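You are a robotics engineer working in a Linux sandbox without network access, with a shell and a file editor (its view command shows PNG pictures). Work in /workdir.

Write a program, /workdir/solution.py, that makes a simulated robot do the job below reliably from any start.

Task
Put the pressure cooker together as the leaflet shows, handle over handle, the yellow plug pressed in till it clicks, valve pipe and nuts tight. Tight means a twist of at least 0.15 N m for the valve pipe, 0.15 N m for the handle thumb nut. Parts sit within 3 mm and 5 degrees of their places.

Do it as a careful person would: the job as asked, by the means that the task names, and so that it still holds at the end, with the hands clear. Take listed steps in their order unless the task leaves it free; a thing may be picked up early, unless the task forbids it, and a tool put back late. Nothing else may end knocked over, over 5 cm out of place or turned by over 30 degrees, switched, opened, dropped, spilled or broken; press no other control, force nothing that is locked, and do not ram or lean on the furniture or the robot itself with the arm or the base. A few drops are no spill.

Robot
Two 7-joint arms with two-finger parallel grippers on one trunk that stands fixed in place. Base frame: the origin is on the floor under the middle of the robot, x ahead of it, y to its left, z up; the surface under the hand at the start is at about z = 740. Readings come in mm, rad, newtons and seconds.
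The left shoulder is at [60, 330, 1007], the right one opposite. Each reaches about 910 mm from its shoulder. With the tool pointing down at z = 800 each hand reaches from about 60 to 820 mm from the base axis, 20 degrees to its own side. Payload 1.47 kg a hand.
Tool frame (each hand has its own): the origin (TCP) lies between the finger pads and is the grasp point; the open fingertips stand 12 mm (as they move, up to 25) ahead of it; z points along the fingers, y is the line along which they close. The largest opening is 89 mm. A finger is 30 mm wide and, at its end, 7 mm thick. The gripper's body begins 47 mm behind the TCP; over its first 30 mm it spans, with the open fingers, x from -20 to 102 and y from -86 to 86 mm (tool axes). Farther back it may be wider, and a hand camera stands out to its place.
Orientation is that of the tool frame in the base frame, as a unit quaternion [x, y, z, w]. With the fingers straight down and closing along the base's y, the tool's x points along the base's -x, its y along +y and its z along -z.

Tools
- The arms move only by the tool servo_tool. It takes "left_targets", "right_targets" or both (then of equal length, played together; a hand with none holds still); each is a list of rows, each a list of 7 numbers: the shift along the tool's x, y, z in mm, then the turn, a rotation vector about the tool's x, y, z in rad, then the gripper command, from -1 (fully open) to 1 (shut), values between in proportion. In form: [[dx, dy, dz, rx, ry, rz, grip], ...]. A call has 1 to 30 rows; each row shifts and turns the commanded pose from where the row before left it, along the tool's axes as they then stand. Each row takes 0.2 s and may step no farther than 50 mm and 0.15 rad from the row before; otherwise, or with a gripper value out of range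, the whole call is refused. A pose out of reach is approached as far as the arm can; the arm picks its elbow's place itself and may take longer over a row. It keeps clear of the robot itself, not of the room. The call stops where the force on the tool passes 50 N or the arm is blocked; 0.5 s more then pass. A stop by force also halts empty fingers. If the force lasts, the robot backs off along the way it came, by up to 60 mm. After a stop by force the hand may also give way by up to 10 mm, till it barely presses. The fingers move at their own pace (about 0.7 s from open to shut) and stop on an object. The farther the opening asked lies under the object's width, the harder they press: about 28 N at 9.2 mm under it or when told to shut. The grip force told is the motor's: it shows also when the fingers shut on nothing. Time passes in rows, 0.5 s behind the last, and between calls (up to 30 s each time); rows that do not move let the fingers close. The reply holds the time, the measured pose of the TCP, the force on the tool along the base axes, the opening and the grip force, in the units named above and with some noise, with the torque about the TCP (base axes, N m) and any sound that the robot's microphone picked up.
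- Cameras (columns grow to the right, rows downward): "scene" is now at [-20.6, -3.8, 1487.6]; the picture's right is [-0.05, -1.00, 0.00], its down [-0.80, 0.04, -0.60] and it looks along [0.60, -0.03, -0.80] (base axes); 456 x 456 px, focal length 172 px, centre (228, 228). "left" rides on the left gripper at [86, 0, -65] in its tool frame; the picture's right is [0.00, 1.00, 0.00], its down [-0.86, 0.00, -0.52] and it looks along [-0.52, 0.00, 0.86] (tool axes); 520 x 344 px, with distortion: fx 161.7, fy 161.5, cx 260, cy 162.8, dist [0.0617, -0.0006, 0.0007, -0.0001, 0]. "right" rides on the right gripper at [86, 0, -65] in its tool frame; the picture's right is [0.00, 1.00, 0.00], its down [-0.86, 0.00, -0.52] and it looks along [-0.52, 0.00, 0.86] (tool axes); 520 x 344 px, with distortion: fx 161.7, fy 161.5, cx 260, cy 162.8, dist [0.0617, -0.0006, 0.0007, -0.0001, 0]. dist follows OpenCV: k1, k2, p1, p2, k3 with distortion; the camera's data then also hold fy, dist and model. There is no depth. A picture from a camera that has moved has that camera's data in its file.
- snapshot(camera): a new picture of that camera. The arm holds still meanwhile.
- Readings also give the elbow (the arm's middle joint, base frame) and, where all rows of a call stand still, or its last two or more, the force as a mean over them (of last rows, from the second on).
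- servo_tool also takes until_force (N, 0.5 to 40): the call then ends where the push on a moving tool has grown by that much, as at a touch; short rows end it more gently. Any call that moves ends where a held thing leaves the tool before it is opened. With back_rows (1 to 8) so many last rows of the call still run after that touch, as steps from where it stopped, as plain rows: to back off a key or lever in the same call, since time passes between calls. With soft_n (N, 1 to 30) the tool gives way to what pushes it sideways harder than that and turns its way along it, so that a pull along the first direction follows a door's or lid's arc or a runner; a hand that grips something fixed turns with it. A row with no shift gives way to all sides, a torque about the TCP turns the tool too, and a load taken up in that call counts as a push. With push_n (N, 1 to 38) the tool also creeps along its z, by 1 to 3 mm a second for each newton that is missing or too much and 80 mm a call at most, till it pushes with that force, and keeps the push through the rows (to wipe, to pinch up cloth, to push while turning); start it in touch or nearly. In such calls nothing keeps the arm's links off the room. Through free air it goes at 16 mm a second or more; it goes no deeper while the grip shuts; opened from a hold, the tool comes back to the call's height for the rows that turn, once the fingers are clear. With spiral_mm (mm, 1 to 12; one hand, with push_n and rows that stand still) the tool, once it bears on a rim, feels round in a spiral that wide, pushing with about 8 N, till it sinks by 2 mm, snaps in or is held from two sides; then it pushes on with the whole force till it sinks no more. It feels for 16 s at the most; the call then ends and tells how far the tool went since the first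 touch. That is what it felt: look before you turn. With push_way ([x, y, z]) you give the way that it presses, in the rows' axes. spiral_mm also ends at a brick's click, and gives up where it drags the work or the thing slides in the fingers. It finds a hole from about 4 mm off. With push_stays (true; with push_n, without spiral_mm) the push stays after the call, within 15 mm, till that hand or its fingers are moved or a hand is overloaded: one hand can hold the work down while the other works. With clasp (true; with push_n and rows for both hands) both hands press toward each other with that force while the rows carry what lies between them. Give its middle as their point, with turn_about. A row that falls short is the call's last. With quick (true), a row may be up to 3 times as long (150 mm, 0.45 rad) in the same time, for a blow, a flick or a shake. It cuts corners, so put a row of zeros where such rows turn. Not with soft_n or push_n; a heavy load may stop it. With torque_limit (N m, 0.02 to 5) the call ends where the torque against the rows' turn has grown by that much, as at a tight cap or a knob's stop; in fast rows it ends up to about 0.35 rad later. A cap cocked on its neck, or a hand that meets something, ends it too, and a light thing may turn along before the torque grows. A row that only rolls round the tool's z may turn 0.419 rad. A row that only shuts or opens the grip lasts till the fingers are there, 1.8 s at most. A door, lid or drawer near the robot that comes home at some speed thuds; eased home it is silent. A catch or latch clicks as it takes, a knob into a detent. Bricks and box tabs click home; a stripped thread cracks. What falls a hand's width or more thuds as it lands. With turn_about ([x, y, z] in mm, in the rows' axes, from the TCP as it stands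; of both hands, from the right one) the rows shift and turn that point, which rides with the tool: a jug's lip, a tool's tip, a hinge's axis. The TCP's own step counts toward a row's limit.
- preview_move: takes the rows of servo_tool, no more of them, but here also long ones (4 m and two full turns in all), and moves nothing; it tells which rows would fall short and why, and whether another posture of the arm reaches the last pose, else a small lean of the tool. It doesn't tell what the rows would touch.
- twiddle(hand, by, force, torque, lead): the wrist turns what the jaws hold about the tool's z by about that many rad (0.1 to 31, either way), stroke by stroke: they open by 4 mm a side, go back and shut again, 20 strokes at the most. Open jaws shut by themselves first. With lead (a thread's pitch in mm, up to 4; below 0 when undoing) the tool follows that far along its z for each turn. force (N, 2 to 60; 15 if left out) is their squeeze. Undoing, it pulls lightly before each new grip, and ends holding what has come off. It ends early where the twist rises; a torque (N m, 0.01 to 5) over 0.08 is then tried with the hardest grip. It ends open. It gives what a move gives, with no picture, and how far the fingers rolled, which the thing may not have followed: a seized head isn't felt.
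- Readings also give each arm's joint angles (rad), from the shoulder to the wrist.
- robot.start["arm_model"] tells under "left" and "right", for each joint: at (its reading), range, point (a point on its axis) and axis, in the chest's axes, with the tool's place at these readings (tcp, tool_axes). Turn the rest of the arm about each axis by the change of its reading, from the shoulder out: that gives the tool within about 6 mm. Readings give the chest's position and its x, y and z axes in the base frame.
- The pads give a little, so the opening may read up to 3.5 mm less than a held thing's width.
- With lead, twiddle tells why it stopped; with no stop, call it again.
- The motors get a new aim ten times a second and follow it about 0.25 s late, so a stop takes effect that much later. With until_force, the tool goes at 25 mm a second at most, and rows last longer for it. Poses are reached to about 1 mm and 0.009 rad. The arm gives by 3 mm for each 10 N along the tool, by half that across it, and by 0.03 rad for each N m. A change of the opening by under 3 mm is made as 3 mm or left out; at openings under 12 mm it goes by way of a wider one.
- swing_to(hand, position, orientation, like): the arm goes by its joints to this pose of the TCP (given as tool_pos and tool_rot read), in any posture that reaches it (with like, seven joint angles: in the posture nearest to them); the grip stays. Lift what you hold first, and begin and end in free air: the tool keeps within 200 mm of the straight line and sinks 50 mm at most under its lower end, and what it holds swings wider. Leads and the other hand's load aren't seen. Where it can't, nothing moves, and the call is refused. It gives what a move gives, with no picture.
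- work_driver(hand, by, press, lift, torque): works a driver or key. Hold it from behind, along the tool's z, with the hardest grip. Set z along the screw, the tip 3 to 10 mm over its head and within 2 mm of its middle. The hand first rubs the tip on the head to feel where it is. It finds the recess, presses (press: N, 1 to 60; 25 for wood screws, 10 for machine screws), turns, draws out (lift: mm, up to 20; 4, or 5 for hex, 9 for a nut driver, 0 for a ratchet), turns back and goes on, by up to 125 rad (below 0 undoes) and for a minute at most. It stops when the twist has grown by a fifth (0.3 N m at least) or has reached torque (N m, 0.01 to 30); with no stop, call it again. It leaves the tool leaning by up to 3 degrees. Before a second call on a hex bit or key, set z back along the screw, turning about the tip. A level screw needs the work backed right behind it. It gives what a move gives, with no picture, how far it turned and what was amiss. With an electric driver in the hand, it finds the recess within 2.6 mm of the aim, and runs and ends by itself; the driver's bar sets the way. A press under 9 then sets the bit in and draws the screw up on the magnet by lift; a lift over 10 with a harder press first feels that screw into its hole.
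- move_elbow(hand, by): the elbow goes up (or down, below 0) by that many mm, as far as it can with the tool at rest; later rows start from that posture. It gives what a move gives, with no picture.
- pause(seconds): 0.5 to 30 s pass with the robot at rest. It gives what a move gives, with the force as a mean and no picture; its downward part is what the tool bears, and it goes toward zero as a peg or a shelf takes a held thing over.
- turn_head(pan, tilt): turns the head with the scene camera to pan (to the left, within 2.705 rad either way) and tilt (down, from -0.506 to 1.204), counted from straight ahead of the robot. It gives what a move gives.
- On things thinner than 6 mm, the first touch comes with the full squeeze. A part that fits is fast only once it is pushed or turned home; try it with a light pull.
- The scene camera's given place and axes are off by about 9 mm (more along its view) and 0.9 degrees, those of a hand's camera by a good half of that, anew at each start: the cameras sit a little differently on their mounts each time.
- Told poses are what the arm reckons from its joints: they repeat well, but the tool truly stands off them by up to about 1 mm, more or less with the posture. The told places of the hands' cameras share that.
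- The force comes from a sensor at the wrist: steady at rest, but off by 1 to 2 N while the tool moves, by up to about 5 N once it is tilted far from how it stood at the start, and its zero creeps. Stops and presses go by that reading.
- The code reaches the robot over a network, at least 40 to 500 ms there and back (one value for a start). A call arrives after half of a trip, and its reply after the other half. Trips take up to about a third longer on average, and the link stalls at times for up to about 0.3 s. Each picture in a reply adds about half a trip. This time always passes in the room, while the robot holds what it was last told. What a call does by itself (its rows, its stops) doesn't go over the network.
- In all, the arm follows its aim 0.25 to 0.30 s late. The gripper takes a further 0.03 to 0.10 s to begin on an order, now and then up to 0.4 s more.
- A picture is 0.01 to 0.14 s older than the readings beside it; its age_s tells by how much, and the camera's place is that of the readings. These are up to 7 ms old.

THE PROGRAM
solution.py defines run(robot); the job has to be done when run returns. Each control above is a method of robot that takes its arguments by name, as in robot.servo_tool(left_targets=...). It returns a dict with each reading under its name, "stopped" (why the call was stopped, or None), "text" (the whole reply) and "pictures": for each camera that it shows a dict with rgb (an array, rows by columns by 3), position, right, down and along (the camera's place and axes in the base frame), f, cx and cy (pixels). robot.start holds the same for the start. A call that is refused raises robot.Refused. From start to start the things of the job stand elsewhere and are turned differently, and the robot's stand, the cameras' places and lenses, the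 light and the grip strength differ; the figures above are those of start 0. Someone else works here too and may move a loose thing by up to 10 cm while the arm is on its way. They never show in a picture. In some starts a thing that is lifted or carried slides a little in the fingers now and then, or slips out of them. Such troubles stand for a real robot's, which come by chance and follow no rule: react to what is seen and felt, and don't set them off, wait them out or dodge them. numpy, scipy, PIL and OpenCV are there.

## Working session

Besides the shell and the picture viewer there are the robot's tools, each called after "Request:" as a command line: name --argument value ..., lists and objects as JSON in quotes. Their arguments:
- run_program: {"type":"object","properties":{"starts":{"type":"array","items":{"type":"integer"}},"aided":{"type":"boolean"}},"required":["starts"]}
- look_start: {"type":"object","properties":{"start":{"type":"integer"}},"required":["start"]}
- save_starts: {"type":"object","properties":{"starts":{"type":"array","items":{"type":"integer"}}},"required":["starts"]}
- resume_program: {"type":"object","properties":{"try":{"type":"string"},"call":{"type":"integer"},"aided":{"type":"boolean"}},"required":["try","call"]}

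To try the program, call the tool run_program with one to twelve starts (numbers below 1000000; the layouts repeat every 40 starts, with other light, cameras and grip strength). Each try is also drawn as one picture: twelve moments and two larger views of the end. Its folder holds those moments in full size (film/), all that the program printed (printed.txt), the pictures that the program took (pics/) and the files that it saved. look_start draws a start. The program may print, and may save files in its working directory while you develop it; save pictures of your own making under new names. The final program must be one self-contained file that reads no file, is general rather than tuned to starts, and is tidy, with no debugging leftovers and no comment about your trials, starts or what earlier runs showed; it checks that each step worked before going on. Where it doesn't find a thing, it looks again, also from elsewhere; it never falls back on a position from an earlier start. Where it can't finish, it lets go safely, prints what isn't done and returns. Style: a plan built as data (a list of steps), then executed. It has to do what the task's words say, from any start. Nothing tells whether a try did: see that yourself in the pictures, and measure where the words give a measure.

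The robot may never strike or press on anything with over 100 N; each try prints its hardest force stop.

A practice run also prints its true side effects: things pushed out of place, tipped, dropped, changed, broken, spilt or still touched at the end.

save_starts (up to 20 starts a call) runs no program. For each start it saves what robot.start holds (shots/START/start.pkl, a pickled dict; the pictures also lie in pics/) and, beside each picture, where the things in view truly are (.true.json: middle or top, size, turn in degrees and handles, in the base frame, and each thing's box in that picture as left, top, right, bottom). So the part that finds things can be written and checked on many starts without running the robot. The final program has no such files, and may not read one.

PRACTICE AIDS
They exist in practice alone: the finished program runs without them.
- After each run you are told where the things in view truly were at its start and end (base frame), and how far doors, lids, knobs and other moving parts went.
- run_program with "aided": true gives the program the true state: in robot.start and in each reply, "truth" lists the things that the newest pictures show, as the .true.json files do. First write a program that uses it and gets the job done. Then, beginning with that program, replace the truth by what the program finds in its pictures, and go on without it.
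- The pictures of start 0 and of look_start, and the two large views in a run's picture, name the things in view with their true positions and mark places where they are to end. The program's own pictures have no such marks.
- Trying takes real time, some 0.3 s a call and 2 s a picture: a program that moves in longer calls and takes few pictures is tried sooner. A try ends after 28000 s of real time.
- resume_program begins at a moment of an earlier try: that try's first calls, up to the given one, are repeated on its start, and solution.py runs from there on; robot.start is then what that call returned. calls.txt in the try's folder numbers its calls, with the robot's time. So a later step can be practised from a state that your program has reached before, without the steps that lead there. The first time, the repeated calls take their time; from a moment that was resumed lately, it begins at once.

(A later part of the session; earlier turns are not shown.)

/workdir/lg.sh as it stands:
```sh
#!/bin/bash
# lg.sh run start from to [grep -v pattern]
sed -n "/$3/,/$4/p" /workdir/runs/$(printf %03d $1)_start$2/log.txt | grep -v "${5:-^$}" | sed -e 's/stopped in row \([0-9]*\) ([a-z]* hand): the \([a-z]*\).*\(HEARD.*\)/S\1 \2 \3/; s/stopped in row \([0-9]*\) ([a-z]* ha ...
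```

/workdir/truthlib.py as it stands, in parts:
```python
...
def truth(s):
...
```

```bash
cd /workdir && cat src/n_bench.py src/o_hands.py
```

```text
# ---------------------------------------------------------------- the bench: what is where, and how to get there

PARKING = {"left": vec(400, 450, 1020), "right": vec(400, -450, 1020)}
STATIONS = (("left", vec(620, 330, 1120)), ("right", vec(620, -320, 1120)), ("right", vec(640, 0, 1150)))
STATION_SHIFTS = (vec(0, 0, 0), vec(-90, 70, -20), vec(70, -70, -20))
GAUGE_VIEWS = ((110, (-40, 0, 0)), (250, (-40, 0, 0)), (180, (-120, 70, 10)), (180, (-120, -70, 10)), (180, (-100, 0, 90)))
MOST_ROLL = 2.35


def best(options, merit, lack):
    """The option of the highest merit, which must not be below zero."""
    merits = [merit(option) for option in options]
    if not merits or max(merits) < 0:
        raise Trouble(lack)
    return options[int(np.argmax(merits))]


def apart(p, q):
    return float(norm((p - q)[:2]))


def from_path(p, a, b):
    """The level distance of p from the straight way between a and b."""
    way = (b - a)[:2]
    return apart(p, a + (b - a) * np.clip((p - a)[:2] @ way / (way @ way + 1e-9), 0, 1))


def is_lying(thing):
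    return abs(thing.pose.R[2, 2]) < 0.5


class Bench:
    """The two arms, and the things on the table as last seen."""

    def __init__(self, robot):
        readings = dict(robot.start)
        self.arms = {side: Arm(robot, readings, side) for side in SHOULDERS}
        self.things = []
        self.fitted = []

    def all_of(self, *kinds):
        return [thing for thing in self.things if thing.kind in kinds]

    def one(self, kind):
        return next(iter(self.all_of(kind)), None)

    def put(self, kind, pose):
        """Note the pose of a thing of which there is only one."""
        if self.one(kind) is None:
            self.things.append(Thing(kind, pose))
        self.one(kind).pose = pose

    def covers(self, but=None):
        return [(thing.solids, thing.pose) for thing in self.all_of(POT, LID) if thing is not but]

    def floor_at(self, p):
        for rests in self.all_of(RESTS):
            if apart(rests.pose @ WASHER_STAND, p) < 14:
                return TABLE + TRAY_FLOOR + STAND
        on_tray = any((np.abs(tray.pose.inverse() @ p)[:2] < (163, 113)).all() for tray in self.all_of(*TRAYS))
        return TABLE + TRAY_FLOOR * on_tray

    # Room for the hand

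    def fitness(self, arm, pose, opening, but=None):
        """Up to 10: how well the arm reaches pose and the hand has room there. Below zero it does not."""
        merit = min(10, arm.slack(pose) / 3, 20 * (MOST_ROLL - abs(arm.roll(pose))))
        hand = hand_solids(opening) + CAMERA_AND_WRIST
        for thing in self.things:
            if merit > 0 and thing is not but and apart(thing.middle, pose.p) < 330:
                merit = min(merit, separation(hand, pose, thing.solids, thing.pose, 12.0) - 1.5)
        return merit

    def nearest_arm(self, p):
        return self.arms["left" if p[1] > 60 else "right"]

    def travel(self, arm, goal, load=0.0, radius=0.0):
        """Bring the hand to goal over all that lies between. What it holds hangs by load, and has this radius."""
        for other in self.arms.values():
            if other is not arm and apart(other.aim.p, goal.p) < 480:
                self.park(other)
        start, level = arm.aim, TABLE + 60
        pot, lid = self.one(POT), self.one(LID)
        top = wireframe(lid.solids)[:, 2].max() + lid.pose.p[2] if LID in self.fitted else TABLE + 130
        if pot is None or any(from_path(pot.pose @ (X * x), start.p, goal.p) < reach + max(radius, 105)
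                              for x, reach in ((0, 100), (150, 30), (220, 30))):
            level = top + 10
        upright_hand = min(-start.R[2, 2], -goal.R[2, 2]) > 0.85
        z = level + max(load, 28 if upright_hand else 50)
        if apart(start.p, goal.p) < 25 and norm(rotvec(start.R.T @ goal.R)) < 0.15:
            z = 0
        over = [pose.shifted(Z * max(z - pose.p[2], 0)) for pose in (start, goal)]
        arm.move(*over, goal)

    def park(self, arm):
        if norm(arm.aim.p - PARKING[arm.side]) > 10:
            arm.move(arm.aim.shifted(Z * max(990 - arm.aim.p[2], 0)), Pose(PARKING[arm.side], pointing_down(np.pi)))

    # Looking

    def look_over(self, arm, p, height, yaw=np.pi, load=0.0):
        """A view down on p, as near to this height and yaw as the hand finds room."""
        def pose_of(option):
            more, turned, lean = option
            return camera_at(p + Z * (height + more) - toward(yaw + turned) * (20 - height * np.tan(lean)),
                             yaw + turned, lean)

        options = sorted(product((0, 30, 60, 120), degrees(-180, 150, 30), (0, rad(25))),
                         key=lambda option: option[0] + 20 * abs(option[1]) + 150 * option[2])
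        for pose in map(pose_of, options):
            if self.fitness(arm, pose.shifted(-Z * load), arm.opening) > 5:
                self.travel(arm, pose, 25 + load)
                return arm.look()
        raise Trouble("there is no room to look from")

    def note_small_parts(self, view, within):
        """Put what the view shows of the small parts in place of what was known there."""
        found = small_parts(view, self.floor_at, self.covers(), within)
        for thing in self.all_of(*SMALL):
            in_sight = apart(thing.middle, view.camera.p) < within - 10 and view.shows(
                circle(thing.middle, 24)[0], self.covers()).all()
            if in_sight or any(apart(thing.middle, other.middle) < 16 for other in found):
                self.things.remove(thing)
        self.things += found
        return found

    def survey(self, shift=STATION_SHIFTS[0]):
        """Look over the whole table, and note all that is not yet part of the cooker."""
        views = []
        for side, eye in STATIONS:
            self.travel(self.arms[side], camera_at(eye + shift, np.pi, rad(20)))
            views.append(self.arms[side].look())
        left, right, middle = views

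        def note(kind, findings, least):
            pose, merit = max(findings, key=lambda finding: finding[1])
            if merit > least:
                self.put(kind, pose)

        if LID in self.fitted:
            note(LID, [spot_round(middle, LID, TABLE + LID_SEAT)], 0.2)
            self.put(POT, self.one(LID).pose.shifted(-Z * LID_SEAT))
        else:
            note(POT, [spot_round(middle, POT, TABLE)], 0.2)
            note(LID, [spot_round(left, LID, TABLE + TRAY_FLOOR, self.covers(self.one(LID)))], 0.2)
        if GASKET not in self.fitted:
            note(GASKET, [spot_gasket(view, TABLE + TRAY_FLOOR + STAND) for view in (right, middle)], 0.4)
        if not self.one(RESTS) and self.one(GASKET) and self.one(LID):
            for tray, view, kind in zip(TRAYS, (right, left), (GASKET, LID)):
                self.put(tray, spot_tray(view, tray, self.one(kind).pose.p, self.covers()))
            self.put(RESTS, self.one(TRAYS[0]).pose)
        if HANDLE not in self.fitted:
            note(HANDLE, [spot_handle(view, self.floor_at, self.covers()) for view in (left, middle)], 0.1)
        for view in (left, middle, right):
            self.note_small_parts(view, 330)

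    def track(self, view, thing, span=10):
        """Correct the thing's pose from a close view. Tells whether it shows there."""
        if thing.kind is GASKET:
            pose, misfit = fit_ring(view, thing.pose)
            shows = misfit < 0.6
        else:
            covers, pivot = self.covers(thing) * (LID not in self.fitted), X * 158 * (thing.kind is HANDLE)
            turned = [thing.pose @ upright(pivot, yaw) @ Pose(-pivot) for yaw in degrees(-span, span, 2)]
            pose = search(view, thing.solids, turned, span, 1.25, covers, 250)[0]
            pose, share = fit([view], thing.solids, pose, LEVEL_TURNED, covers=covers, pivot=pivot)
            shows = share > 0.4
        if shows:
            thing.pose = pose
            if thing.kind is LID and LID in self.fitted:
                self.put(POT, pose.shifted(-Z * LID_SEAT))
        return shows

    def inspect(self, arm, thing):
        """Look closely at the thing. Returns it as it is seen now, or None."""
        if thing.kind in SMALL:
            p = thing.middle
            thing.inspected = True
            view = self.look_over(arm, p, 135)
            thing = min(self.note_small_parts(view, 150), key=lambda other: apart(other.middle, p), default=None)
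            if thing is None or apart(thing.middle, p) > 20:
                return None
            thing.pose = fit([view], thing.solids, thing.pose, LEVEL_TURNED if is_lying(thing) else LEVEL, (1.6, 1.2),
                             pivot=Z * thing.kind.height / 2)[0]
            thing.inspected = True
            return thing
        if thing.kind is POT and abs(wrap(thing.pose.yaw)) > 2.3:
            # From the side, so that the black handle does not stand before the robot's black stand.
            yaw = np.copysign(np.pi / 2, arm.shoulder[1])
            view = self.look_over(arm, thing.pose @ vec(100, 0, LIP) - 45 * toward(yaw), 200, yaw)
        else:
            view = self.look_over(arm, thing.middle if thing.kind is HANDLE else thing.pose @ (Z * LIP * (thing.kind is POT)), 190)
        if thing.kind is HANDLE:
            thing.pose = spot_handle(view, self.floor_at, self.covers())[0] or thing.pose
        return thing if self.track(view, thing, 14) else None

    def find(self, kind):
        """A thing of this kind, freshly seen from near. Where it is not found, the table is looked over anew."""
        for shift in (*STATION_SHIFTS, None):
            for _ in range(5 if kind in SMALL else 1):
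                alike = [thing for thing in self.all_of(*SMALL) if thing.kind.tint is kind.tint and not thing.inspected]
                thing = self.one(kind) or next(iter(alike), None)
                thing = thing and self.inspect(self.nearest_arm(thing.middle), thing)
                if thing and thing.kind is kind:
                    return thing
            if shift is not None:
                self.survey(shift)
        raise Trouble(f"the {kind.name} was not found")

    def gauge(self, arm, ring):
        """Find how the hand's camera truly sits, from five views of the gasket at ring. Returns its place."""
        views = []
        for yaw, offset in GAUGE_VIEWS:
            poses = [Pose(ring + Z * height + offset, pointing_down(rad(yaw))) for height in range(85, 200, 20)]
            self.travel(arm, next((pose for pose in poses if self.fitness(arm, pose, arm.opening) > 8), poses[-1]))
            views.append(arm.look())
        mount, ring, misfit = solve_mount(views, ring)
        if misfit > 0.4:
            raise Trouble("the views of the gasket do not agree")
        arm.mount = mount
        return ring

# ---------------------------------------------------------------- taking things up and setting them down

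HOVER = 32.0
PECKS = [radius * toward(angle) for radius, count in ((0, 1), (0.9, 6), (1.8, 10))
         for angle in np.linspace(0, 2 * np.pi, count, endpoint=False)]

Grip = namedtuple("Grip", "pose opening width")


def tips_at(p, axes, width):
    """The tool pose with these axes that has the middle of the fingertips at p, when they hold this width."""
    return Pose(p - axes[:, 2] * tip_length(width), axes)


def ready_grips(thing):
    """Grips on a small part from which it can be set on its seat: they leave its lower end free."""
    kind, axis = thing.kind, thing.pose.R[:, 2]
    if is_lying(thing):
        lean = rad(8)
        tips = thing.pose @ (Z * (kind.hold + FINGER)) + Z * (FINGER * np.sin(lean) - kind.body.outer)
        poses = [tips_at(tips, pointing_down(heading(-axis), -lean), kind.width)]
    else:
        poses = [tips_at(thing.pose @ (Z * kind.hold), pointing_down(yaw), kind.width) for yaw in degrees(0, 345, 15)]
    return [Grip(pose, kind.width + room, kind.width) for pose in poses for room in (16, 9)]


def spare_grips(thing):
    """Grips on a small part that are only good for laying it elsewhere."""
    kind, lying, grips = thing.kind, is_lying(thing), []
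    centre = thing.pose @ (Z * (kind.body.low + kind.body.high) / 2)
    floor = (thing.pose @ wireframe(kind.solids))[:, 2].min()
    heights = [floor] + [floor + TRAY_RIM - TRAY_FLOOR + 0.8] * bool(centre[2] - floor > 9.5)
    for turned, lean, side, z in product(degrees(0, 330, 90 if lying else 30), degrees(-24, 24, 12), (-8, 0, 8), heights):
        axes = pointing_down(heading(thing.pose.R[:, 2 if lying else 0]) + turned, lean)
        endwise = lying and abs(np.sin(turned)) > 0.5
        width, p = (kind.height, thing.middle) if endwise else (kind.width, centre)
        if side * lean >= 0 and not (endwise and kind is PIPE):
            tips = vec(p[0], p[1], z + FINGER * abs(np.sin(lean))) + side * unit(axes[:, 0] * (1, 1, 0))
            grips.append(Grip(tips_at(tips, axes, width), width + 10, width))
    return grips


class Hands(Bench):
    """The bench, with ways to take things up and to set them down."""

    def grip_merit(self, arm, thing, grip):
        merit = self.fitness(arm, grip.pose, grip.opening, thing)
        return merit if merit < 0 else (min(merit, 6) + 0.2 * min(grip.opening - grip.width, 16)
                                        + 1 + np.cos(grip.pose.yaw) + 20 * (1 - grip.pose.R[2, 2]))

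    def still_there(self, view, thing, within):
        if thing.kind in SMALL:
            return coverage(view, thing.kind, thing.pose) > 0.5
        seen = Thing(thing.kind, thing.pose, thing.mounted)
        return self.track(view, seen, 6) and apart(seen.middle, thing.middle) < within

    def take(self, arm, thing, grip):
        """Close the hand on the thing. Returns the thing's pose in the tool frame."""
        arm.set_opening(grip.opening)
        self.travel(arm, grip.pose.shifted(Z * HOVER))
        if not self.still_there(arm.look(), thing, max(4.5, 0.3 * (grip.opening - grip.width))):
            raise Trouble(f"the {thing.kind.name} is no longer where it was seen")
        arm.touch(-Z * (HOVER - 3), 5, 5)
        if arm.tool.p[2] > grip.pose.p[2] + 6:
            raise Trouble(f"the fingers met something on their way to the {thing.kind.name}")
        arm.settle(grip.pose.shifted(Z * 3), 0.4 if thing.kind in SMALL else 1.0)
        if is_lying(thing):
            arm.touch(-Z * 6, 3)
        else:
            arm.touch(-Z * 3, 4)
        arm.set_opening(0)
        if abs(arm.opening - grip.width) > 2.5:
            raise Trouble(f"the fingers missed the {thing.kind.name}")
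        held = arm.tool.inverse() @ thing.pose
        return held.shifted((grip.pose.inverse() @ thing.pose).p[1] * Y - held.p[1] * Y)

    def lift(self, arm, thing, width):
        arm.move(arm.aim.shifted(Z * 25), step=10)
        self.check_grip(arm, thing.kind, width)

    def check_grip(self, arm, kind, width):
        if arm.opening < width - 2.5:
            raise Trouble(f"the {kind.name} slipped out of the fingers")

    def let_go(self, arm, opening):
        arm.set_opening(opening)
        arm.move(arm.aim.shifted(Z * 30), step=15)

    def shift(self, arm, thing):
        """Lay a small part where, and turned so that, a ready grip has room."""
        grips = [grip for grip in spare_grips(thing) if arm.slack(grip.pose) > 0]
        grip = best(grips, lambda grip: self.grip_merit(arm, thing, grip), f"the {thing.kind.name} is out of reach")
        tray, centre = self.one(TRAYS[0]).pose, vec(*thing.middle[:2], self.floor_at(thing.middle))
        moves = [upright(tray @ vec(x, y, TRAY_FLOOR), yaw) @ Pose(-centre)
                 for x, y, yaw in product(range(-110, 71, 45), (-50, 0, 50), degrees(0, 330, 30))]

        def merit(move):
            laid = Thing(thing.kind, move @ thing.pose)
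            ready = min(ready_grips(laid), key=lambda ready: abs(arm.roll(ready.pose)))
            if max(abs(arm.roll(ready.pose)) + 0.5, abs(arm.roll(move @ grip.pose))) > MOST_ROLL:
                return -1
            room = min(self.fitness(arm, move @ grip.pose, grip.opening, thing),
                       self.fitness(arm, ready.pose, ready.opening, thing))
            return room and room * (2 - abs(arm.roll(ready.pose)) / 3 - apart(laid.middle, centre) / 1000)

        move = best(moves, merit, f"there is no room to lay the {thing.kind.name} down")
        self.take(arm, thing, grip)
        self.lift(arm, thing, grip.width)
        thing.pose = move @ thing.pose
        self.travel(arm, (move @ grip.pose).shifted(Z * 12))
        arm.touch(-Z * 16, 3)
        self.let_go(arm, grip.opening)

    def fetch(self, kind):
        """Take up a small part of this kind. Returns the arm, and the part's pose in the tool frame."""
        for _ in range(3):
            thing = self.find(kind)
            arm = self.nearest_arm(thing.middle)
            merit, grip = max(((self.grip_merit(arm, thing, grip), grip) for grip in ready_grips(thing)),
                              key=lambda choice: choice[0])
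            if merit > 0:
                held = self.take(arm, thing, grip)
                self.things.remove(thing)
                self.lift(arm, thing, grip.width)
                return arm, held
            self.shift(arm, thing)
        raise Trouble(f"the {kind.name} could not be taken up")

    def insert(self, arm, goal, seat):
        """Lower what is held to the tool pose goal, trying round about till it has entered the seat."""
        for offset in PECKS:
            arm.settle(goal.shifted(offset + Z * (seat.mouth + 2)), 0.3)
            arm.touch(-Z * (seat.mouth + 5), seat.push)
            if arm.tool.p[2] - goal.p[2] < seat.mouth - seat.entry:
                return
            arm.move(arm.aim.shifted(Z * 3))
        raise Trouble(f"the {seat.kind.name} did not go on its seat")

    def recover(self):
        """Bring both hands into free air, empty."""
        for arm in self.arms.values():
            arm.aim = arm.tool
            if arm.grip > 0.9:
                arm.set_opening(min(arm.opening + 14, FULL_OPENING))
            if arm.aim.p[2] < 960:
                arm.follow(arm.way_to(arm.aim.shifted(Z * 50), 20))
```

```bash
cd /workdir && cat src/p_steps.py src/z_plan.py src/dbg.py
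```

```text
# ---------------------------------------------------------------- the steps

# A place on the lid: the part's origin there, how high over it the part first meets the mark (the lid's
# solids that take it), how far it must then sink to have entered, and under what push.
Seat = namedtuple("Seat", "kind x z mouth entry push mark")
PLUG_SEAT = Seat(PLUG, SOCKET_X, SOCKET_TOP - 8, 8, 2.5, 7, LID.solids[4:5])
WASHER_SEAT = Seat(WASHER, 0, BOSS_TOP, 11.4, 6, 3, LID.solids[2:4])
PIPE_SEAT = Seat(PIPE, 0, BOSS_TOP + 3, 8.4, 1.8, 3, LID.solids[2:4])
WEIGHT_SEAT = Seat(WEIGHT, 0, BOSS_TOP + 16.7, 15.6, 10, 3, (PIPE.body.moved(0, BOSS_TOP + 3),))
HANDLE_SEAT = Seat(HANDLE, 0, BRACKET_TOP, 25, 19, 4, ())
NUT_SEATS = [Seat(NUT, x, BRACKET_TOP + TAB_TOP, 13, 1.2, 2.5, ()) for x in STUDS_X]
STROKE = 4.2


class Job(Hands):
    def get_bearings(self):
        """Find the things on the table, and gauge the right camera at the gasket."""
        for shift in STATION_SHIFTS:
            self.survey(shift)
            if self.one(RESTS) and self.one(POT):
                gasket = self.one(GASKET)
                gasket.pose = Pose(self.gauge(self.arms["right"], gasket.pose.p))
                return
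        raise Trouble("pot, lid and gasket were not all found")

    def pot_merit(self, goal):
        """How well both hands can work at the pot and beside it, once it is drawn to goal."""
        start = self.one(POT).pose.p
        over = Pose(goal.p + (55, 0, 200), pointing_down(np.pi))
        room = [separation(POT.solids[:1], goal, tray.kind.solids, tray.pose) for tray in self.all_of(*TRAYS)]
        room += [min(apart(thing.middle, goal.p) - 135, from_path(thing.middle, start, goal.p) - 100)
                 for thing in self.all_of(*SMALL)]
        room += [arm.slack(over) for arm in self.arms.values()]
        return 100 + min(25, *room) - 0.04 * abs(goal.p[1])

    def stand_pot(self):
        """Draw the pot to where both hands reach it, with its handle toward the robot."""
        x = max(520, self.one(TRAYS[0]).pose.p[0] - 110)
        for _ in range(4):
            pot = self.find(POT)
            goal = best([upright((x, y, TABLE), np.pi) for y in range(-140, 141, 10)], self.pot_merit, "no room for the pot")
            angle = wrap(goal.yaw - pot.pose.yaw)
            if abs(pot.pose.p[0] - x) < 15 and abs(angle) < rad(15) and self.pot_merit(pot.pose) > self.pot_merit(goal) - 8:
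                return
            grips = [Grip(Pose((185, 0, 128), pointing_down(yaw)), 60, 27.5) for yaw in (0, np.pi)]
            grips += [Grip(upright(np.zeros(3), at) @ Pose((87, 0, 127), pointing_down(yaw)), 50, 14.3)
                      for at in degrees(30, 330, 15) for yaw in (np.pi / 2, -np.pi / 2)]
            angles = [angle] + [angle - np.sign(angle) * 2 * np.pi] * (abs(angle) > 2.6)

            def way(angle, count):
                return [upright(pot.pose.p + share * (goal.p - pot.pose.p), pot.pose.yaw + share * angle)
                        for share in np.linspace(0, 1, count)]

            def merit(option):
                arm, grip, angle = option
                poses = [pose @ grip.pose for pose in way(angle, 9)]
                rolls = np.unwrap([arm.roll(pose) for pose in poses])
                room = min(20 * (MOST_ROLL - np.abs(rolls).max()), *(arm.slack(pose.shifted(Z * HOVER)) / 3 for pose in poses))
                return room if room < 0 else min(room, 12) + 6 * (grip.width > 20)

            arm, grip, angle = best(list(product(self.arms.values(), grips, angles)), merit, "the pot is out of reach")
            self.take(arm, pot, grip._replace(pose=pot.pose @ grip.pose))
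            held = pot.pose.inverse() @ arm.aim
            count = int(max(apart(goal.p, pot.pose.p) / 10, abs(angle) / 0.06)) + 3
            stopped = arm.follow([pose @ held for pose in way(angle, count)])["stopped"]
            pot.pose = upright(vec(*(arm.tool @ held.inverse()).p[:2], TABLE), (arm.tool @ held.inverse()).yaw)
            self.let_go(arm, grip.opening)
        raise Trouble("the pot did not come to its place")

    def lay_gasket(self):
        arm, pot = self.arms["right"], self.find(POT)
        gasket = self.find(GASKET)
        grips = [Grip(upright(gasket.pose.p, at) @ Pose((89.6, 0, 25.3), pointing_down(yaw)), 30, 8.3)
                 for at in degrees(0, 345, 15) for yaw in (np.pi / 2, -np.pi / 2)]
        move = pot.pose.p + Z * FLANGE - gasket.pose.p
        grip = best(grips, lambda grip: min(self.grip_merit(arm, gasket, grip),
                                            2 * self.fitness(arm, grip.pose.shifted(move + Z * 20), grip.opening)),
                    "there is no room to take the gasket")
        held = self.take(arm, gasket, grip)
        self.lift(arm, gasket, grip.width)
        self.travel(arm, grip.pose.shifted(move + Z * 35), 45, 190)
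        self.check_grip(arm, GASKET, grip.width)
        seen, misfit = fit_ring(arm.look(), arm.tool @ held, tilting=True)
        goal = Pose(pot.pose.p + Z * LIP, gasket.pose.R) @ held.inverse()
        arm.settle(goal.shifted(Z * 6))
        arm.touch(-Z * 14, 3)
        self.let_go(arm, 20)
        gasket.pose = Pose(pot.pose.p + Z * FLANGE)
        if not self.inspect(arm, gasket) or apart(gasket.pose.p, pot.pose.p) > 3.2:
            raise Trouble("the gasket does not lie in its place")
        self.things.remove(gasket)
        self.fitted.append(GASKET)
        pot.mounted = (GASKET.body.moved(0, FLANGE),)

    def gauge_left(self):
        pot = self.one(POT)
        self.gauge(self.arms["left"], pot.pose.p + Z * FLANGE)

    def set_lid(self):
        arm, pot = self.arms["left"], self.one(POT)
        self.inspect(arm, pot)
        lid = self.find(LID)
        move = pot.pose.shifted(Z * LID_SEAT) @ lid.pose.inverse()
        grips = [Grip(tips_at(lid.pose @ (Z * 23), pointing_down(yaw), 27.9), 50, 27.9) for yaw in degrees(0, 345, 15)]
        grip = best(grips, lambda grip: min(self.grip_merit(arm, lid, grip),
                                            self.grip_merit(arm, lid, grip._replace(pose=move @ grip.pose))),
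                    "there is no room to take the lid")
        held = self.take(arm, lid, grip)
        self.lift(arm, lid, grip.width)
        self.travel(arm, (move @ grip.pose).shifted(Z * 40), 65, 150)
        self.check_grip(arm, LID, grip.width)
        view = arm.look()
        goal = pot.pose.shifted(Z * LID_SEAT) @ held.inverse()
        arm.settle(goal.shifted(Z * 24))
        arm.touch(-Z * 30, 6)
        self.let_go(arm, 50)
        lid.pose = pot.pose.shifted(Z * LID_SEAT)
        self.fitted.append(LID)
        if not self.inspect(arm, lid):
            raise Trouble("the lid does not lie in its place")

    def sight(self, arm, seat, yaw=np.pi, load=0.0):
        """Look down on the seat. Returns the pose that the part is to have there, and the view."""
        lid = self.one(LID)
        at = vec(np.mean(STUDS_X) if seat is HANDLE_SEAT else seat.x, 0, seat.z + seat.mouth)
        view = self.look_over(arm, lid.pose @ at, 135, yaw, load)
        if not self.track(view, lid):
            raise Trouble("the cooker is no longer where it was seen")
        pose = fit([view], seat.mark, lid.pose, LEVEL, (1.5, 1.2), [(lid.mounted, lid.pose)][:len(lid.mounted)])[0] if seat.mark else lid.pose
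        return pose @ Pose((seat.x, 0, seat.z)), view

    def mount(self, seat):
        self.fitted.append(seat.kind)
        self.one(LID).mounted += tuple(solid.moved(seat.x, seat.z) for solid in seat.kind.solids)

    def place(self, seat):
        """Fetch a small part and set it on its seat. Returns the arm, still holding it."""
        kind = seat.kind
        arm, held = self.fetch(kind)
        pose, view = self.sight(arm, seat, load=kind.hold)
        self.check_grip(arm, kind, kind.width)
        goals = [upright(pose.p, yaw) @ held.inverse() for yaw in degrees(0, 350, 10)]

        def merit(goal):
            room = self.fitness(arm, goal.shifted(Z * (seat.mouth + 10)), kind.width + 12)
            return room if room < 0 else room + 1 + np.cos(goal.yaw if goal.R[2, 2] < -0.8 else arm.roll(goal))

        goal = best(goals, merit, f"there is no room to set the {kind.name} down")
        self.travel(arm, goal.shifted(Z * (seat.mouth + 14)), 25 + kind.hold)
        self.check_grip(arm, kind, kind.width)
        view = arm.look()
        self.insert(arm, goal, seat)
        return arm

    def leave(self, arm, seat):
        self.let_go(arm, seat.kind.width + 12)

    def put_on(self, seat):
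        self.leave(self.place(seat), seat)
        self.mount(seat)

    def press_in(self, seat):
        arm = self.place(seat)
        self.leave(arm, seat)
        pose = self.sight(arm, seat)[0]
        arm.set_opening(0)
        top = tips_at(pose @ (Z * seat.kind.height), pointing_down(np.pi), 0)
        self.travel(arm, top.shifted(Z * 14))
        arm.settle(arm.aim)
        arm.touch(-Z * 18, 4)
        arm.follow([arm.aim] * 12, push_n=36)
        arm.ease()
        self.let_go(arm, 40)
        self.mount(seat)

    def screw_on(self, seat, pitch, push):
        kind = seat.kind
        arm = self.place(seat)
        if kind is NUT and arm.tool.R[2, 2] < -0.99:
            arm.follow([arm.aim @ upright(np.zeros(3), -0.2 * k) for k in range(1, 8)], push_n=3)
            arm.ease()
        self.leave(arm, seat)
        pose = self.sight(arm, seat)[0]
        axes = pointing_down(arm.bearing(pose.p) + np.pi + STROKE / 2)
        start = tips_at(pose @ (Z * (kind.hold + 5.5)), axes, kind.width)
        arm.set_opening(kind.width + 10)
        self.travel(arm, start.shifted(Z * 20))
        arm.settle(start)
        lead = pitch / (2 * np.pi)
        for stroke in range(16):
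            arm.set_opening(0)
            self.check_grip(arm, kind, kind.width)
            poses = [start @ upright(Z * lead * angle, angle) for angle in np.arange(0.2, STROKE + 0.1, 0.2)]
            stopped = arm.follow(poses, torque_limit=0.08)["stopped"]
            arm.set_opening(kind.width + 10)
            if stopped:
                break
            start = start.shifted(-Z * min(lead * STROKE, max(start.p[2] - pose.p[2] - kind.hold - 24.5, 0)))
            arm.follow([start @ upright(np.zeros(3), angle) for angle in np.linspace(STROKE, 0, 12)[1:]])
        else:
            raise Trouble(f"the {kind.name} did not come down on its thread")
        self.tighten(arm, seat, push)
        self.mount(seat)

    def tighten(self, arm, seat, push):
        """Brisk short turns, so that the thread takes the twist before the cooker can follow it."""
        kind = seat.kind
        arm.move(arm.aim.shifted(Z * 25))
        for angle in (0.36, 0.44, 0.52, 0.6):
            pose = self.sight(arm, seat)[0]
            start = tips_at(pose @ (Z * (kind.body.low + 2)), pointing_down(arm.bearing(pose.p) + np.pi + 0.3), kind.width)
            self.travel(arm, start.shifted(Z * 20))
            arm.settle(start)
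            rest = arm.twist()
            arm.set_opening(0)
            arm.follow([arm.aim] * 4, push_n=push)
            arm.follow([arm.aim @ upright(np.zeros(3), angle * share) for share in (0.5, 1)], push_n=push)
            twist = arm.read("wrist_torque")[2] - rest
            arm.ease()
            self.leave(arm, seat)
            if twist > 0.19:
                return

    def set_handle(self):
        arm, lid = self.arms["left"], self.one(LID)
        handle = self.find(HANDLE)
        move = lid.pose.shifted(Z * BRACKET_TOP) @ handle.pose.inverse()
        grips = [Grip(handle.pose @ tips_at(vec(168, 0, 2), pointing_down(yaw), 27.5), 46, 27.5) for yaw in (0, np.pi)]
        grip = best(grips, lambda grip: min(self.grip_merit(arm, handle, grip),
                                            self.grip_merit(arm, handle, grip._replace(pose=(move @ grip.pose).shifted(Z * 20)))),
                    "there is no room to take the handle")
        held = self.take(arm, handle, grip)
        self.things.remove(handle)
        self.lift(arm, handle, grip.width)
        pose, view = self.sight(arm, HANDLE_SEAT, load=10)
        self.check_grip(arm, HANDLE, grip.width)
        goal = pose @ held.inverse()
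        self.travel(arm, goal.shifted(Z * 42), 35, 100)
        view = arm.look()
        self.insert(arm, goal, HANDLE_SEAT)
        self.let_go(arm, 46)
        self.mount(HANDLE_SEAT)

    def align_handles(self):
        arm, lid = self.arms["left"], self.one(LID)
        self.inspect(arm, lid)
        pose = lid.pose @ tips_at(vec(195, 0, -3), pointing_down(0), 28)
        arm.set_opening(FULL_OPENING)
        self.travel(arm, pose.shifted(Z * 50))
        arm.touch(-Z * 50, 5, 5)
        arm.set_opening(0)
        self.let_go(arm, 60)

    def clear_hands(self):
        for arm in self.arms.values():
            self.park(arm)

# ---------------------------------------------------------------- the plan

PLAN = [
    ("find the things", Job.get_bearings),
    ("stand the pot within reach", Job.stand_pot),
    ("lay the gasket on the pot", Job.lay_gasket),
    ("gauge the left camera", Job.gauge_left),
    ("set the lid on, handle over handle", Job.set_lid),
    ("press the plug in", Job.press_in, PLUG_SEAT),
    ("put the washer on", Job.put_on, WASHER_SEAT),
    ("screw the valve pipe tight", Job.screw_on, PIPE_SEAT, 1.25, 8),
    ("put the weight on", Job.put_on, WEIGHT_SEAT),
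    ("put the lid handle on", Job.set_handle),
    ("screw the inner thumb nut tight", Job.screw_on, NUT_SEATS[0], 1.0, 6),
    ("screw the outer thumb nut tight", Job.screw_on, NUT_SEATS[1], 1.0, 3),
    ("line the handles up", Job.align_handles),
    ("take the hands away", Job.clear_hands),
]
TRIES = 4


def run(robot):
    job = Job(robot)
    for index, (name, action, *details) in enumerate(PLAN):
        for _ in range(TRIES):
            try:
                action(job, *details)
                break
            except (Trouble, robot.Refused) as trouble:
                print(f"{name}: {trouble}")
                job.recover()
        else:
            job.clear_hands()
            print("Not done:", "; ".join(step[0] for step in PLAN[index:]))
            return
    print("The pressure cooker is put together.")


# ======================================================= development only
import pickle, re, time, functools, traceback
np.set_printoptions(precision=1,suppress=True,linewidth=200)
SHORT={'small pressure cooker pot':'pot','lid gasket':'gasket','small pressure cooker lid':'lid','valve washer':'washer','valve weight':'weight','lid handle':'handle','safety plug':'plug','valve pipe':'pipe','handle thumb nut':'nut'}
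LOG=open('log.txt','w'); STATE={'n':0,'job':None,'depth':0,'truth':[]}
def log(*a):
    j=STATE['job']; t=j.arms['left'].readings.get('t',0) if j else 0
    print(f"{t:6.1f}"+' '*(1+STATE['depth']),*a,file=LOG,flush=True)
def pp(P): return f"{P.p.round(1).tolist()} y{np.degrees(P.yaw):.1f} t{np.degrees(P.tilt):.0f}"
def show(v):
    if isinstance(v,Pose): return pp(v)
    if isinstance(v,Arm): return v.side
    if isinstance(v,Thing): return v.kind.name+' '+pp(v.pose)
    if isinstance(v,Kind): return v.name
    if isinstance(v,View): return f"#{getattr(v,'n','?')}"
    if type(v).__name__=='Seat': return 'seat '+v.kind.name
    if isinstance(v,(tuple,list)): return '('+', '.join(map(show,v))+')'
    if isinstance(v,(float,np.floating)): return f"{v:.2f}"
    if isinstance(v,dict): return 'reply'
    return str(v)
def trace(cls,*names):
    for name in names:
        if not hasattr(cls,name): continue
        def make(f,name):
            @functools.wraps(f)
            def g(self,*a,**k):
                log('>',name,*map(show,a)); STATE['depth']+=1
                try: r=f(self,*a,**k)
                except Exception as e:
                    STATE['depth']-=1; log('!',name,repr(e)); raise
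                STATE['depth']-=1
                if r is not None: log('<',name,show(r))
                return r
            return g
        setattr(cls,name,make(getattr(cls,name),name))
def _look(self):
    r=self.robot.snapshot(camera=self.side); p=dict(r['pictures'][self.side]); STATE['n']+=1; n=STATE['n']
    p.update(opening=self.opening,tool=(self.tool.p,self.tool.R),mount=self.mount,side=self.side)
    j=STATE['job']; p['things']=[(t.kind.name,t.pose.p,t.pose.R,[tuple(s) for s in t.mounted]) for t in j.things]; p['fitted']=[k.name for k in j.fitted]
    p['where']=[f.name for f in traceback.extract_stack() if f.name not in('g','_look','run','_run')][-4:]
    pickle.dump((p,r.get('truth')),open(f'v{n:03d}.pkl','wb')); STATE['truth']=r.get('truth') or []
    v=View(p,self.mount,self.side,self.opening); v.n=n
    near=[f"{SHORT[t['name']]}{[int(c) for c in t['centre']]}y{t['yaw']:.0f}t{t['tilt']:.0f}" for t in STATE['truth'] if t['name'] in SHORT and norm(vec(*t['centre'])-self.tool.p)<120]
    log(f'look #{n}',self.side,pp(self.tool),'w',self.opening,'|',' '.join(near).replace(', ',','))
    return v
Arm.look=_look
_call=Arm.call
def _logged(self,name,**o):
    r=_call(self,name,**o); opts={k:v for k,v in o.items() if 'targets' not in k}
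    if name!='pause' and (opts or r['stopped'] or r.get('heard') or STATE.get('grip')!=(self.side,self.grip)):
        log('.',self.side,opts,self.tool.p,'F',self.read('force'),'Tz',self.read('wrist_torque')[2],'w',self.opening,(r['stopped'] or '')[:70],('HEARD '+str(r['heard'])) if r.get('heard') else '')
    STATE['grip']=(self.side,self.grip)
    return r
Arm.call=_logged
_fit=fit
def fit(*a,**k):
    r=_fit(*a,**k)
    if traceback.extract_stack(limit=2)[0].name!='spot_handle': log('fit',pp(r[0]),f'share {r[1]:.2f}')
    return r
_fit_ring=fit_ring
def fit_ring(*a,**k):
    r=_fit_ring(*a,**k); log('fit_ring',pp(r[0]),f'misfit {r[1]:.2f}'); return r
_small=small_parts
def small_parts(*a,**k):
    r=_small(*a,**k); log('small',' '.join(f"{t.kind.name}{t.middle.round(1).tolist()}t{np.degrees(t.pose.tilt):.0f}" for t in r)); return r
_coverage=coverage
def coverage(*a,**k):
    r=_coverage(*a,**k); log(f'coverage {r:.2f}'); return r
trace(Job,'survey','find','gauge','take','shift','insert','sight','tighten','recover','hanging','flip')
_init=Job.__init__
def _job(self,robot): _init(self,robot); STATE['job']=self
Job.__init__=_job
def _step(name,f):
    def g(job,*a):
        log('=====',name); STATE['depth']=0
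        pickle.dump(dict(things=[(t.kind.name,t.pose.p,t.pose.R,[tuple(s) for s in t.mounted]) for t in job.things],fitted=[k.name for k in job.fitted],mounts={s:a.mount for s,a in job.arms.items()},t=job.arms['left'].readings.get('t',0)),open(f"state_{[s[0] for s in PLAN].index(name)+STATE.get('first',0)}.pkl",'wb'))
        try: return f(job,*a)
        except Exception as e:
            log('!!!!!',name,repr(e)); raise
    return g
PLAN[:]=[(s[0],_step(s[0],s[1]),*s[2:]) for s in PLAN]
def resume(folder,index):
    """continue from the saved state before plan step index"""
    st=pickle.load(open(f'/workdir/runs/{folder}/state_{index}.pkl','rb')); del PLAN[:index]; STATE['first']=index
    kinds={k.name:k for k in (*TRAYS,RESTS,POT,GASKET,LID,HANDLE,*SMALL)}
    def _job(self,robot):
        if 'left_tool_pos' not in robot.start: robot.start.update(robot.pause(seconds=.5))
        _init(self,robot); STATE['job']=self
        self.things=[Thing(kinds[n],Pose(p,R),tuple((Tube if len(s)==5 else Box)(*s) for s in m)) for n,p,R,m in st['things']]
        self.fitted=[kinds[n] for n in st['fitted']]
        for s,a in self.arms.items(): a.mount=st['mounts'][s]; a.grip=float(np.clip(1-2*a.opening/88.8,-1,1))
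    Job.__init__=_job
```

```bash
cd /workdir && cat dev.py truthlib.py; ls tmp | head -80; cat tmp/x0.py; ls runs | tail -20
```

```text
import glob,pickle,json,sys,os
for f in sorted(glob.glob('/workdir/src/[a-z]_*.py')): exec(compile(open(f).read(),f,'exec'))
from PIL import Image
np.set_printoptions(precision=2,suppress=True,linewidth=160)
def pic(path):
    if path.endswith('.pkl'): return pickle.load(open(path,'rb'))[0]
    d=json.load(open(path[:-4]+'.json')); d={k:(np.array(v) if isinstance(v,list) else v) for k,v in d.items()}
    d['rgb']=np.array(Image.open(path).convert('RGB')); return d
def draw(view,items,centre=None,half=None,size=600,gain=1.0,flip=True):
    """items: list of (solids,pose[,others]) or arrays of 3D points"""
    P=[]
    for it in items:
        if isinstance(it,np.ndarray): P.append(view.project(it.reshape(-1,3)))
        else:
            pts,_=view.outline(*it); P.append(view.project(it[1]@pts))
    A=np.concatenate(P) if P else np.zeros((0,2))
    if centre is None: c=(np.nanmin(A,0)+np.nanmax(A,0))/2
    else: c=view.project(np.array(centre,float)) if len(centre)==3 else np.array(centre,float)
    if half is None: half=np.nanmax(np.abs(A-c))*1.15+4
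    s=size/(2*half)*(-1 if flip else 1)
    M=np.array([[s,0,size/2-s*c[0]],[0,s,size/2-s*c[1]]])
    im=np.clip(255*(np.clip(cv2.warpAffine(view.rgb,M,(size,size),flags=cv2.INTER_CUBIC),0,255)/255)**(1/gain),0,255).astype(np.uint8)
    for k,a in enumerate(P):
        for q in a:
            if np.isfinite(q).all(): cv2.circle(im,tuple(np.round((M[:,:2]@q+M[:,2])*16).astype(int).clip(-99999,99999).tolist()),18,[(0,255,0),(255,0,255),(0,255,255)][k%3],-1,cv2.LINE_AA,4)
    return im
def sheet(ims,cols,out='/workdir/tmp/m.png'):
    h=max(i.shape[0] for i in ims); w=max(i.shape[1] for i in ims)
    W=np.zeros((h*((len(ims)+cols-1)//cols),w*cols,3),np.uint8)
    for i,im in enumerate(ims): W[(i//cols)*h:(i//cols)*h+im.shape[0],(i%cols)*w:(i%cols)*w+im.shape[1]]=im
    Image.fromarray(W).save(out)
def gfit(pics,model,x0,reaches=(4,3,2,1.5,1.5),prior=None,mount=None,verbose=True):
    """model(x)->list of (solids,pose); mount(x)->6 vector. shapes may depend on x."""
    x=np.array(x0,float)
    for reach in reaches:
        obs=[]
        for p in pics:
            v=View(p,mount(x))
            for k,(solids,pose) in enumerate(model(x)):
                eye=pose.inverse()@v.camera.p
                pts,tg=map(np.concatenate,zip(*[e for s in solids for e in s.edges(eye)]))
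                keep=v.shows(pose@pts,[(solids,pose)])
                if keep.sum()<3: continue
                uv,n=v.normals(pose,pts[keep],tg[keep]); off,st=v.snap(uv,n,reach)
                J=[]
                for i in range(len(x)):
                    y=x.copy(); y[i]+=1e-4; s2,p2=model(y)[k]
                    q=np.concatenate([e[0] for s in s2 for e in s.edges(eye)])
                    J.append(((v.project(p2@q[keep],v.told.nudged(mount(y)))-uv)*n).sum(1)/1e-4 if len(q)==len(pts) else np.zeros(len(uv)))
                obs.append((np.array(J).T,off,np.sqrt(st/(st+25))))
        J,off,w=map(np.concatenate,zip(*obs)); ok=np.isfinite(J).all(1); J,off,w=J[ok],off[ok],w[ok]
        pr=np.array(prior,float)
        r=least_squares(lambda d:np.r_[w*(J@d-off),(x+d-x0)/pr*.3],np.zeros(len(x)),loss='cauchy',f_scale=reach/6)
        x=x+r.x
    if verbose: print('n',len(off),'med',np.median(np.abs(J@r.x-off)).round(2))
    return x

def view(path,mount=np.zeros(6),side=None):
    p=pic(path); return View(p,p.get('mount',mount),p.get('side',side),p.get('opening',88.8))
KINDS={k.name:k for k in (*TRAYS,RESTS,POT,GASKET,LID,HANDLE,*SMALL)}
def vw(run,s,n):
    p,t=pickle.load(open(f'/workdir/runs/{run:03d}_start{s}/v{n:03d}.pkl','rb'))
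    v=View(p,p['mount'],p['side'],p['opening']); v.p=p; v.truth=t or []; v.arm_tool=Pose(*p['tool'])
    v.things=[Thing(KINDS[n],Pose(q,R),tuple((Tube if len(s)==5 else Box)(*s) for s in m)) for n,q,R,m in p['things']]
    return v
FULL={'pot':'small pressure cooker pot','gasket':'lid gasket','lid':'small pressure cooker lid','washer':'valve washer','weight':'valve weight','handle':'lid handle','plug':'safety plug','valve pipe':'valve pipe','nut':'handle thumb nut'}
def tr(v,kind): return [t for t in v.truth if t['name']==FULL[kind.name]]
def tpose(v,kind):
    t=tr(v,kind)
    if not t: return None
    t=t[0]; a=rad(t['yaw']); off={'pot':(70.5,65),'lid':(23.5,23.5),'handle':(158,9),'gasket':(0,4)}[kind.name]
    return upright(vec(*t['centre'])-off[0]*toward(a)-Z*off[1],a)
def pp(P): return f"{P.p.round(1).tolist()} y{np.degrees(P.yaw):.1f} t{np.degrees(P.tilt):.0f}"
import json,pickle,numpy as np
short={'small pressure cooker pot':'pot','lid gasket':'gask','small pressure cooker lid':'lid','valve washer':'wash','valve weight':'wt','lid handle':'hdl','safety plug':'plug','valve pipe':'pipe','handle thumb nut':'nut'}
def truth(s):
    th={}
    for c in ['scene','left','right']:
        d=json.load(open(f'/workdir/shots/{s%40}/pics/000_{c}.true.json'))
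        for t in d['things']: th[(t['name'],tuple(t['centre']))]=t
    o={}
    for t in th.values(): o.setdefault(short.get(t['name'],t['name']),[]).append(t)
    return o
M.pkl
NOM.pkl
lay.py
lay2.py
m.png
m2.png
ml.npy
mr.npy
t1.py
t10.py
t11.py
t2.py
t3.py
t4.py
t5.py
t6.py
t7.py
t8.py
t9.py
x0.py
x1.py

025_start45
025_start47
025_start48
025_start51
025_start56
025_start57
025_start70
025_start73
025_start74
025_start76
026_start3
026_start4
027_start3
027_start4
028_start13
028_start22
028_start3
028_start30
028_start5
028_start7
```

View /workdir/start0/pics/000_scene.png

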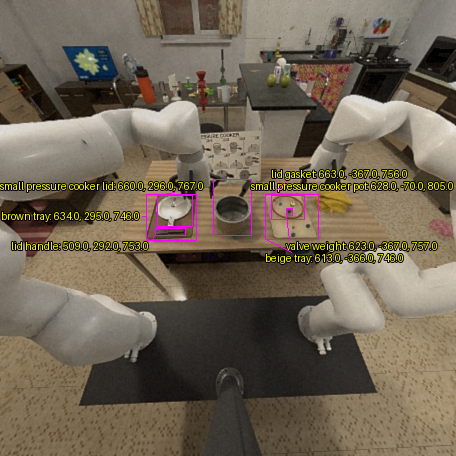

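```bash
cd /workdir && W=200 ./lg.sh 28 5 "===== set the lid" "===== press" | tail -22; echo; W=200 ./lg.sh 28 22 "===== screw the valve" "recover" "coverage\|small" | head -40
```

```text
 135.1 ===== set the lid on,handle over handle
 139.2 look #22 left [419.6,53.6,997.0] y-90.1 t180 w 88.9 | 
 139.2 fit [520.2,30.8,740.0] y-179.8 t0 share 0.71
 139.2 > find lid
 143.8 look #23 left [596.0,394.8,867.8] y-0.1 t180 w 88.9 | lid[640,394,767]y-175t0
 143.8 fit [662.7,397.3,744.0] y-174.5 t0 share 0.84
 143.8 < find lid [662.7,397.3,744.0] y-174.5 t0
 143.8 > take left lid [662.7,397.3,744.0] y-174.5 t0 ([662.7,397.3,791.6] y-0.0 t180,50,27.90)
 146.1 . left  [595.9 394.7 868.3] F [0.3 0.6 0.1] Tz 0.0 w 49.9 
 147.9 look #24 left [662.3,396.9,823.9] y-0.2 t180 w 49.9 | lid[640,394,767]y-175t0
 147.9 fit [663.6,397.8,744.0] y-174.5 t0 share 0.77
 150.4 . left {uf: 5} [662.1 397.5 794.9] F [0.1 0.6 0.1] Tz 0.0 w 49.9 
 152.8 . left {uf: 4} [663.3 397.2 791.4] F [0.3 0.3 0.2] Tz 0.0 w 49.9 
 154.4 . left  [663.3 397.3 791.7] F [0. 0.2 0.3] Tz -0.1 w 27.7 
 154.4 < take [-0.6,0.0,47.7] y174.4 t180
 160.3 look #25 left [519.7,32.4,941.9] y-5.7 t180 w 27.7 | gasket[520,30,861]y-93t0 lid[496,32,918]y180t0
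 171.8 . left {uf: 6} [520.8 30.6 900.5] F [ 0.5 0.8 -2.3] Tz -0.01 w 27.7 S20 force
 173.1 . left  [521.1 30.5 900.5] F [ 0.1 0.4 -0.1] Tz 0.0 w 50.3 
 176.0 look #26 left [453.2,29.5,977.9] y0.0 t180 w 50.3 | lid[501,36,877]y158t0
 176.0 fit [522.3,28.2,853.3] y174.1 t0 share 0.65
 176.0 ===== press the plug in
```

```bash
cd /workdir && python3 -c "
from truthlib import *
for s in range(40):
    o=truth(s); p=o['pot'][0]; a=np.radians(p['yaw']); c=np.array(p['centre'][:2])-70.5*np.array([np.cos(a),np.sin(a)])
    tb=[v[0] for k,v in o.items() if 'tray' in k]
    print(s,c.round().astype(int),int(p['yaw']),[(int(t['centre'][0]),int(t['centre'][1])) for t in tb],end=' | ' if s%2==0 else '\n')
"; ls runs/028_start22; cat runs/028_start22/printed.txt | tail -5
```

```text
0 [565 -38] -27 [(613, -366), (634, 295)] | 1 [728  38] -91 []
2 [738 -71] 147 [] | 3 [744 -20] -160 [(615, -335)]
4 [702 108] -83 [] | 5 [617 148] -90 [(610, -241), (613, 392)]
6 [667  43] -83 [] | 7 [606   9] -15 [(667, 283)]
8 [811  45] -155 [] | 9 [725 -37] 168 []
10 [738  62] -166 [(665, -285)] | 11 [577  96] -29 []
12 [739  36] 177 [(610, -247)] | 13 [703  52] -160 [(615, -285)]
14 [692  98] -81 [] | 15 [654 159] -89 []
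16 [764  59] -155 [] | 17 [ 573 -121] -2 [(615, -385)]
18 [643 -93] 1 [(613, -394)] | 19 [746  52] -176 []
20 [706  88] 178 [(603, 372), (615, -235)] | 21 [641 -42] -7 [(615, -385)]
22 [583  22] -22 [(615, -285)] | 23 [655 211] -104 []
24 [535 -21] 35 [(615, -285), (624, 378)] | 25 [779 -36] 179 []
26 [698  44] -85 [] | 27 [734 129] -156 [(627, 412)]
28 [617  22] -11 [] | 29 [737  97] -94 []
30 [640 153] -94 [(615, -235), (594, 420)] | 31 [791   2] -175 [(665, -335)]
32 [552 -49] -3 [] | 33 [752   8] 149 [(615, -285), (635, 380)]
34 [730  82] 167 [] | 35 [751 -79] 175 [(615, -335)]
36 [709  37] -159 [] | 37 [641  87] -4 [(615, -285)]
38 [722  28] 167 [] | 39 [ 705 -122] 101 []
calls.txt
film
film.png
log.txt
pics
printed.txt
solution.py
state_0.pkl
state_1.pkl
state_2.pkl
state_3.pkl
state_4.pkl
state_5.pkl
v001.pkl
v002.pkl
v003.pkl
v004.pkl
v005.pkl
v006.pkl
v007.pkl
v008.pkl
v009.pkl
v010.pkl
v011.pkl
v012.pkl
v013.pkl
v014.pkl
v015.pkl
v016.pkl
v017.pkl
v018.pkl
v019.pkl
v020.pkl
v021.pkl
v022.pkl
v023.pkl
v024.pkl
v025.pkl
v026.pkl
v027.pkl
v028.pkl
v029.pkl
v030.pkl
v031.pkl
v032.pkl
v033.pkl
v034.pkl
v035.pkl
v036.pkl
v037.pkl
v038.pkl
v039.pkl
v040.pkl
v041.pkl
v042.pkl
v043.pkl
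v044.pkl
v045.pkl
v046.pkl
v047.pkl
v048.pkl
v049.pkl
v050.pkl
v051.pkl
v052.pkl
v053.pkl
v054.pkl
v055.pkl
v056.pkl
v057.pkl
v058.pkl
v059.pkl
v060.pkl
v061.pkl
v062.pkl
v063.pkl
v064.pkl
v065.pkl
v066.pkl
v067.pkl
v068.pkl
press the plug in: row 1 steps farther than a row can; nothing moved
press the plug in: the plug was not found
press the plug in: the plug was not found
press the plug in: the plug was not found
Not done: press the plug in; put the washer on; screw the valve pipe tight; put the weight on; put the lid handle on; screw the inner thumb nut tight; screw the outer thumb nut tight; line the handles up; take the hands away
```

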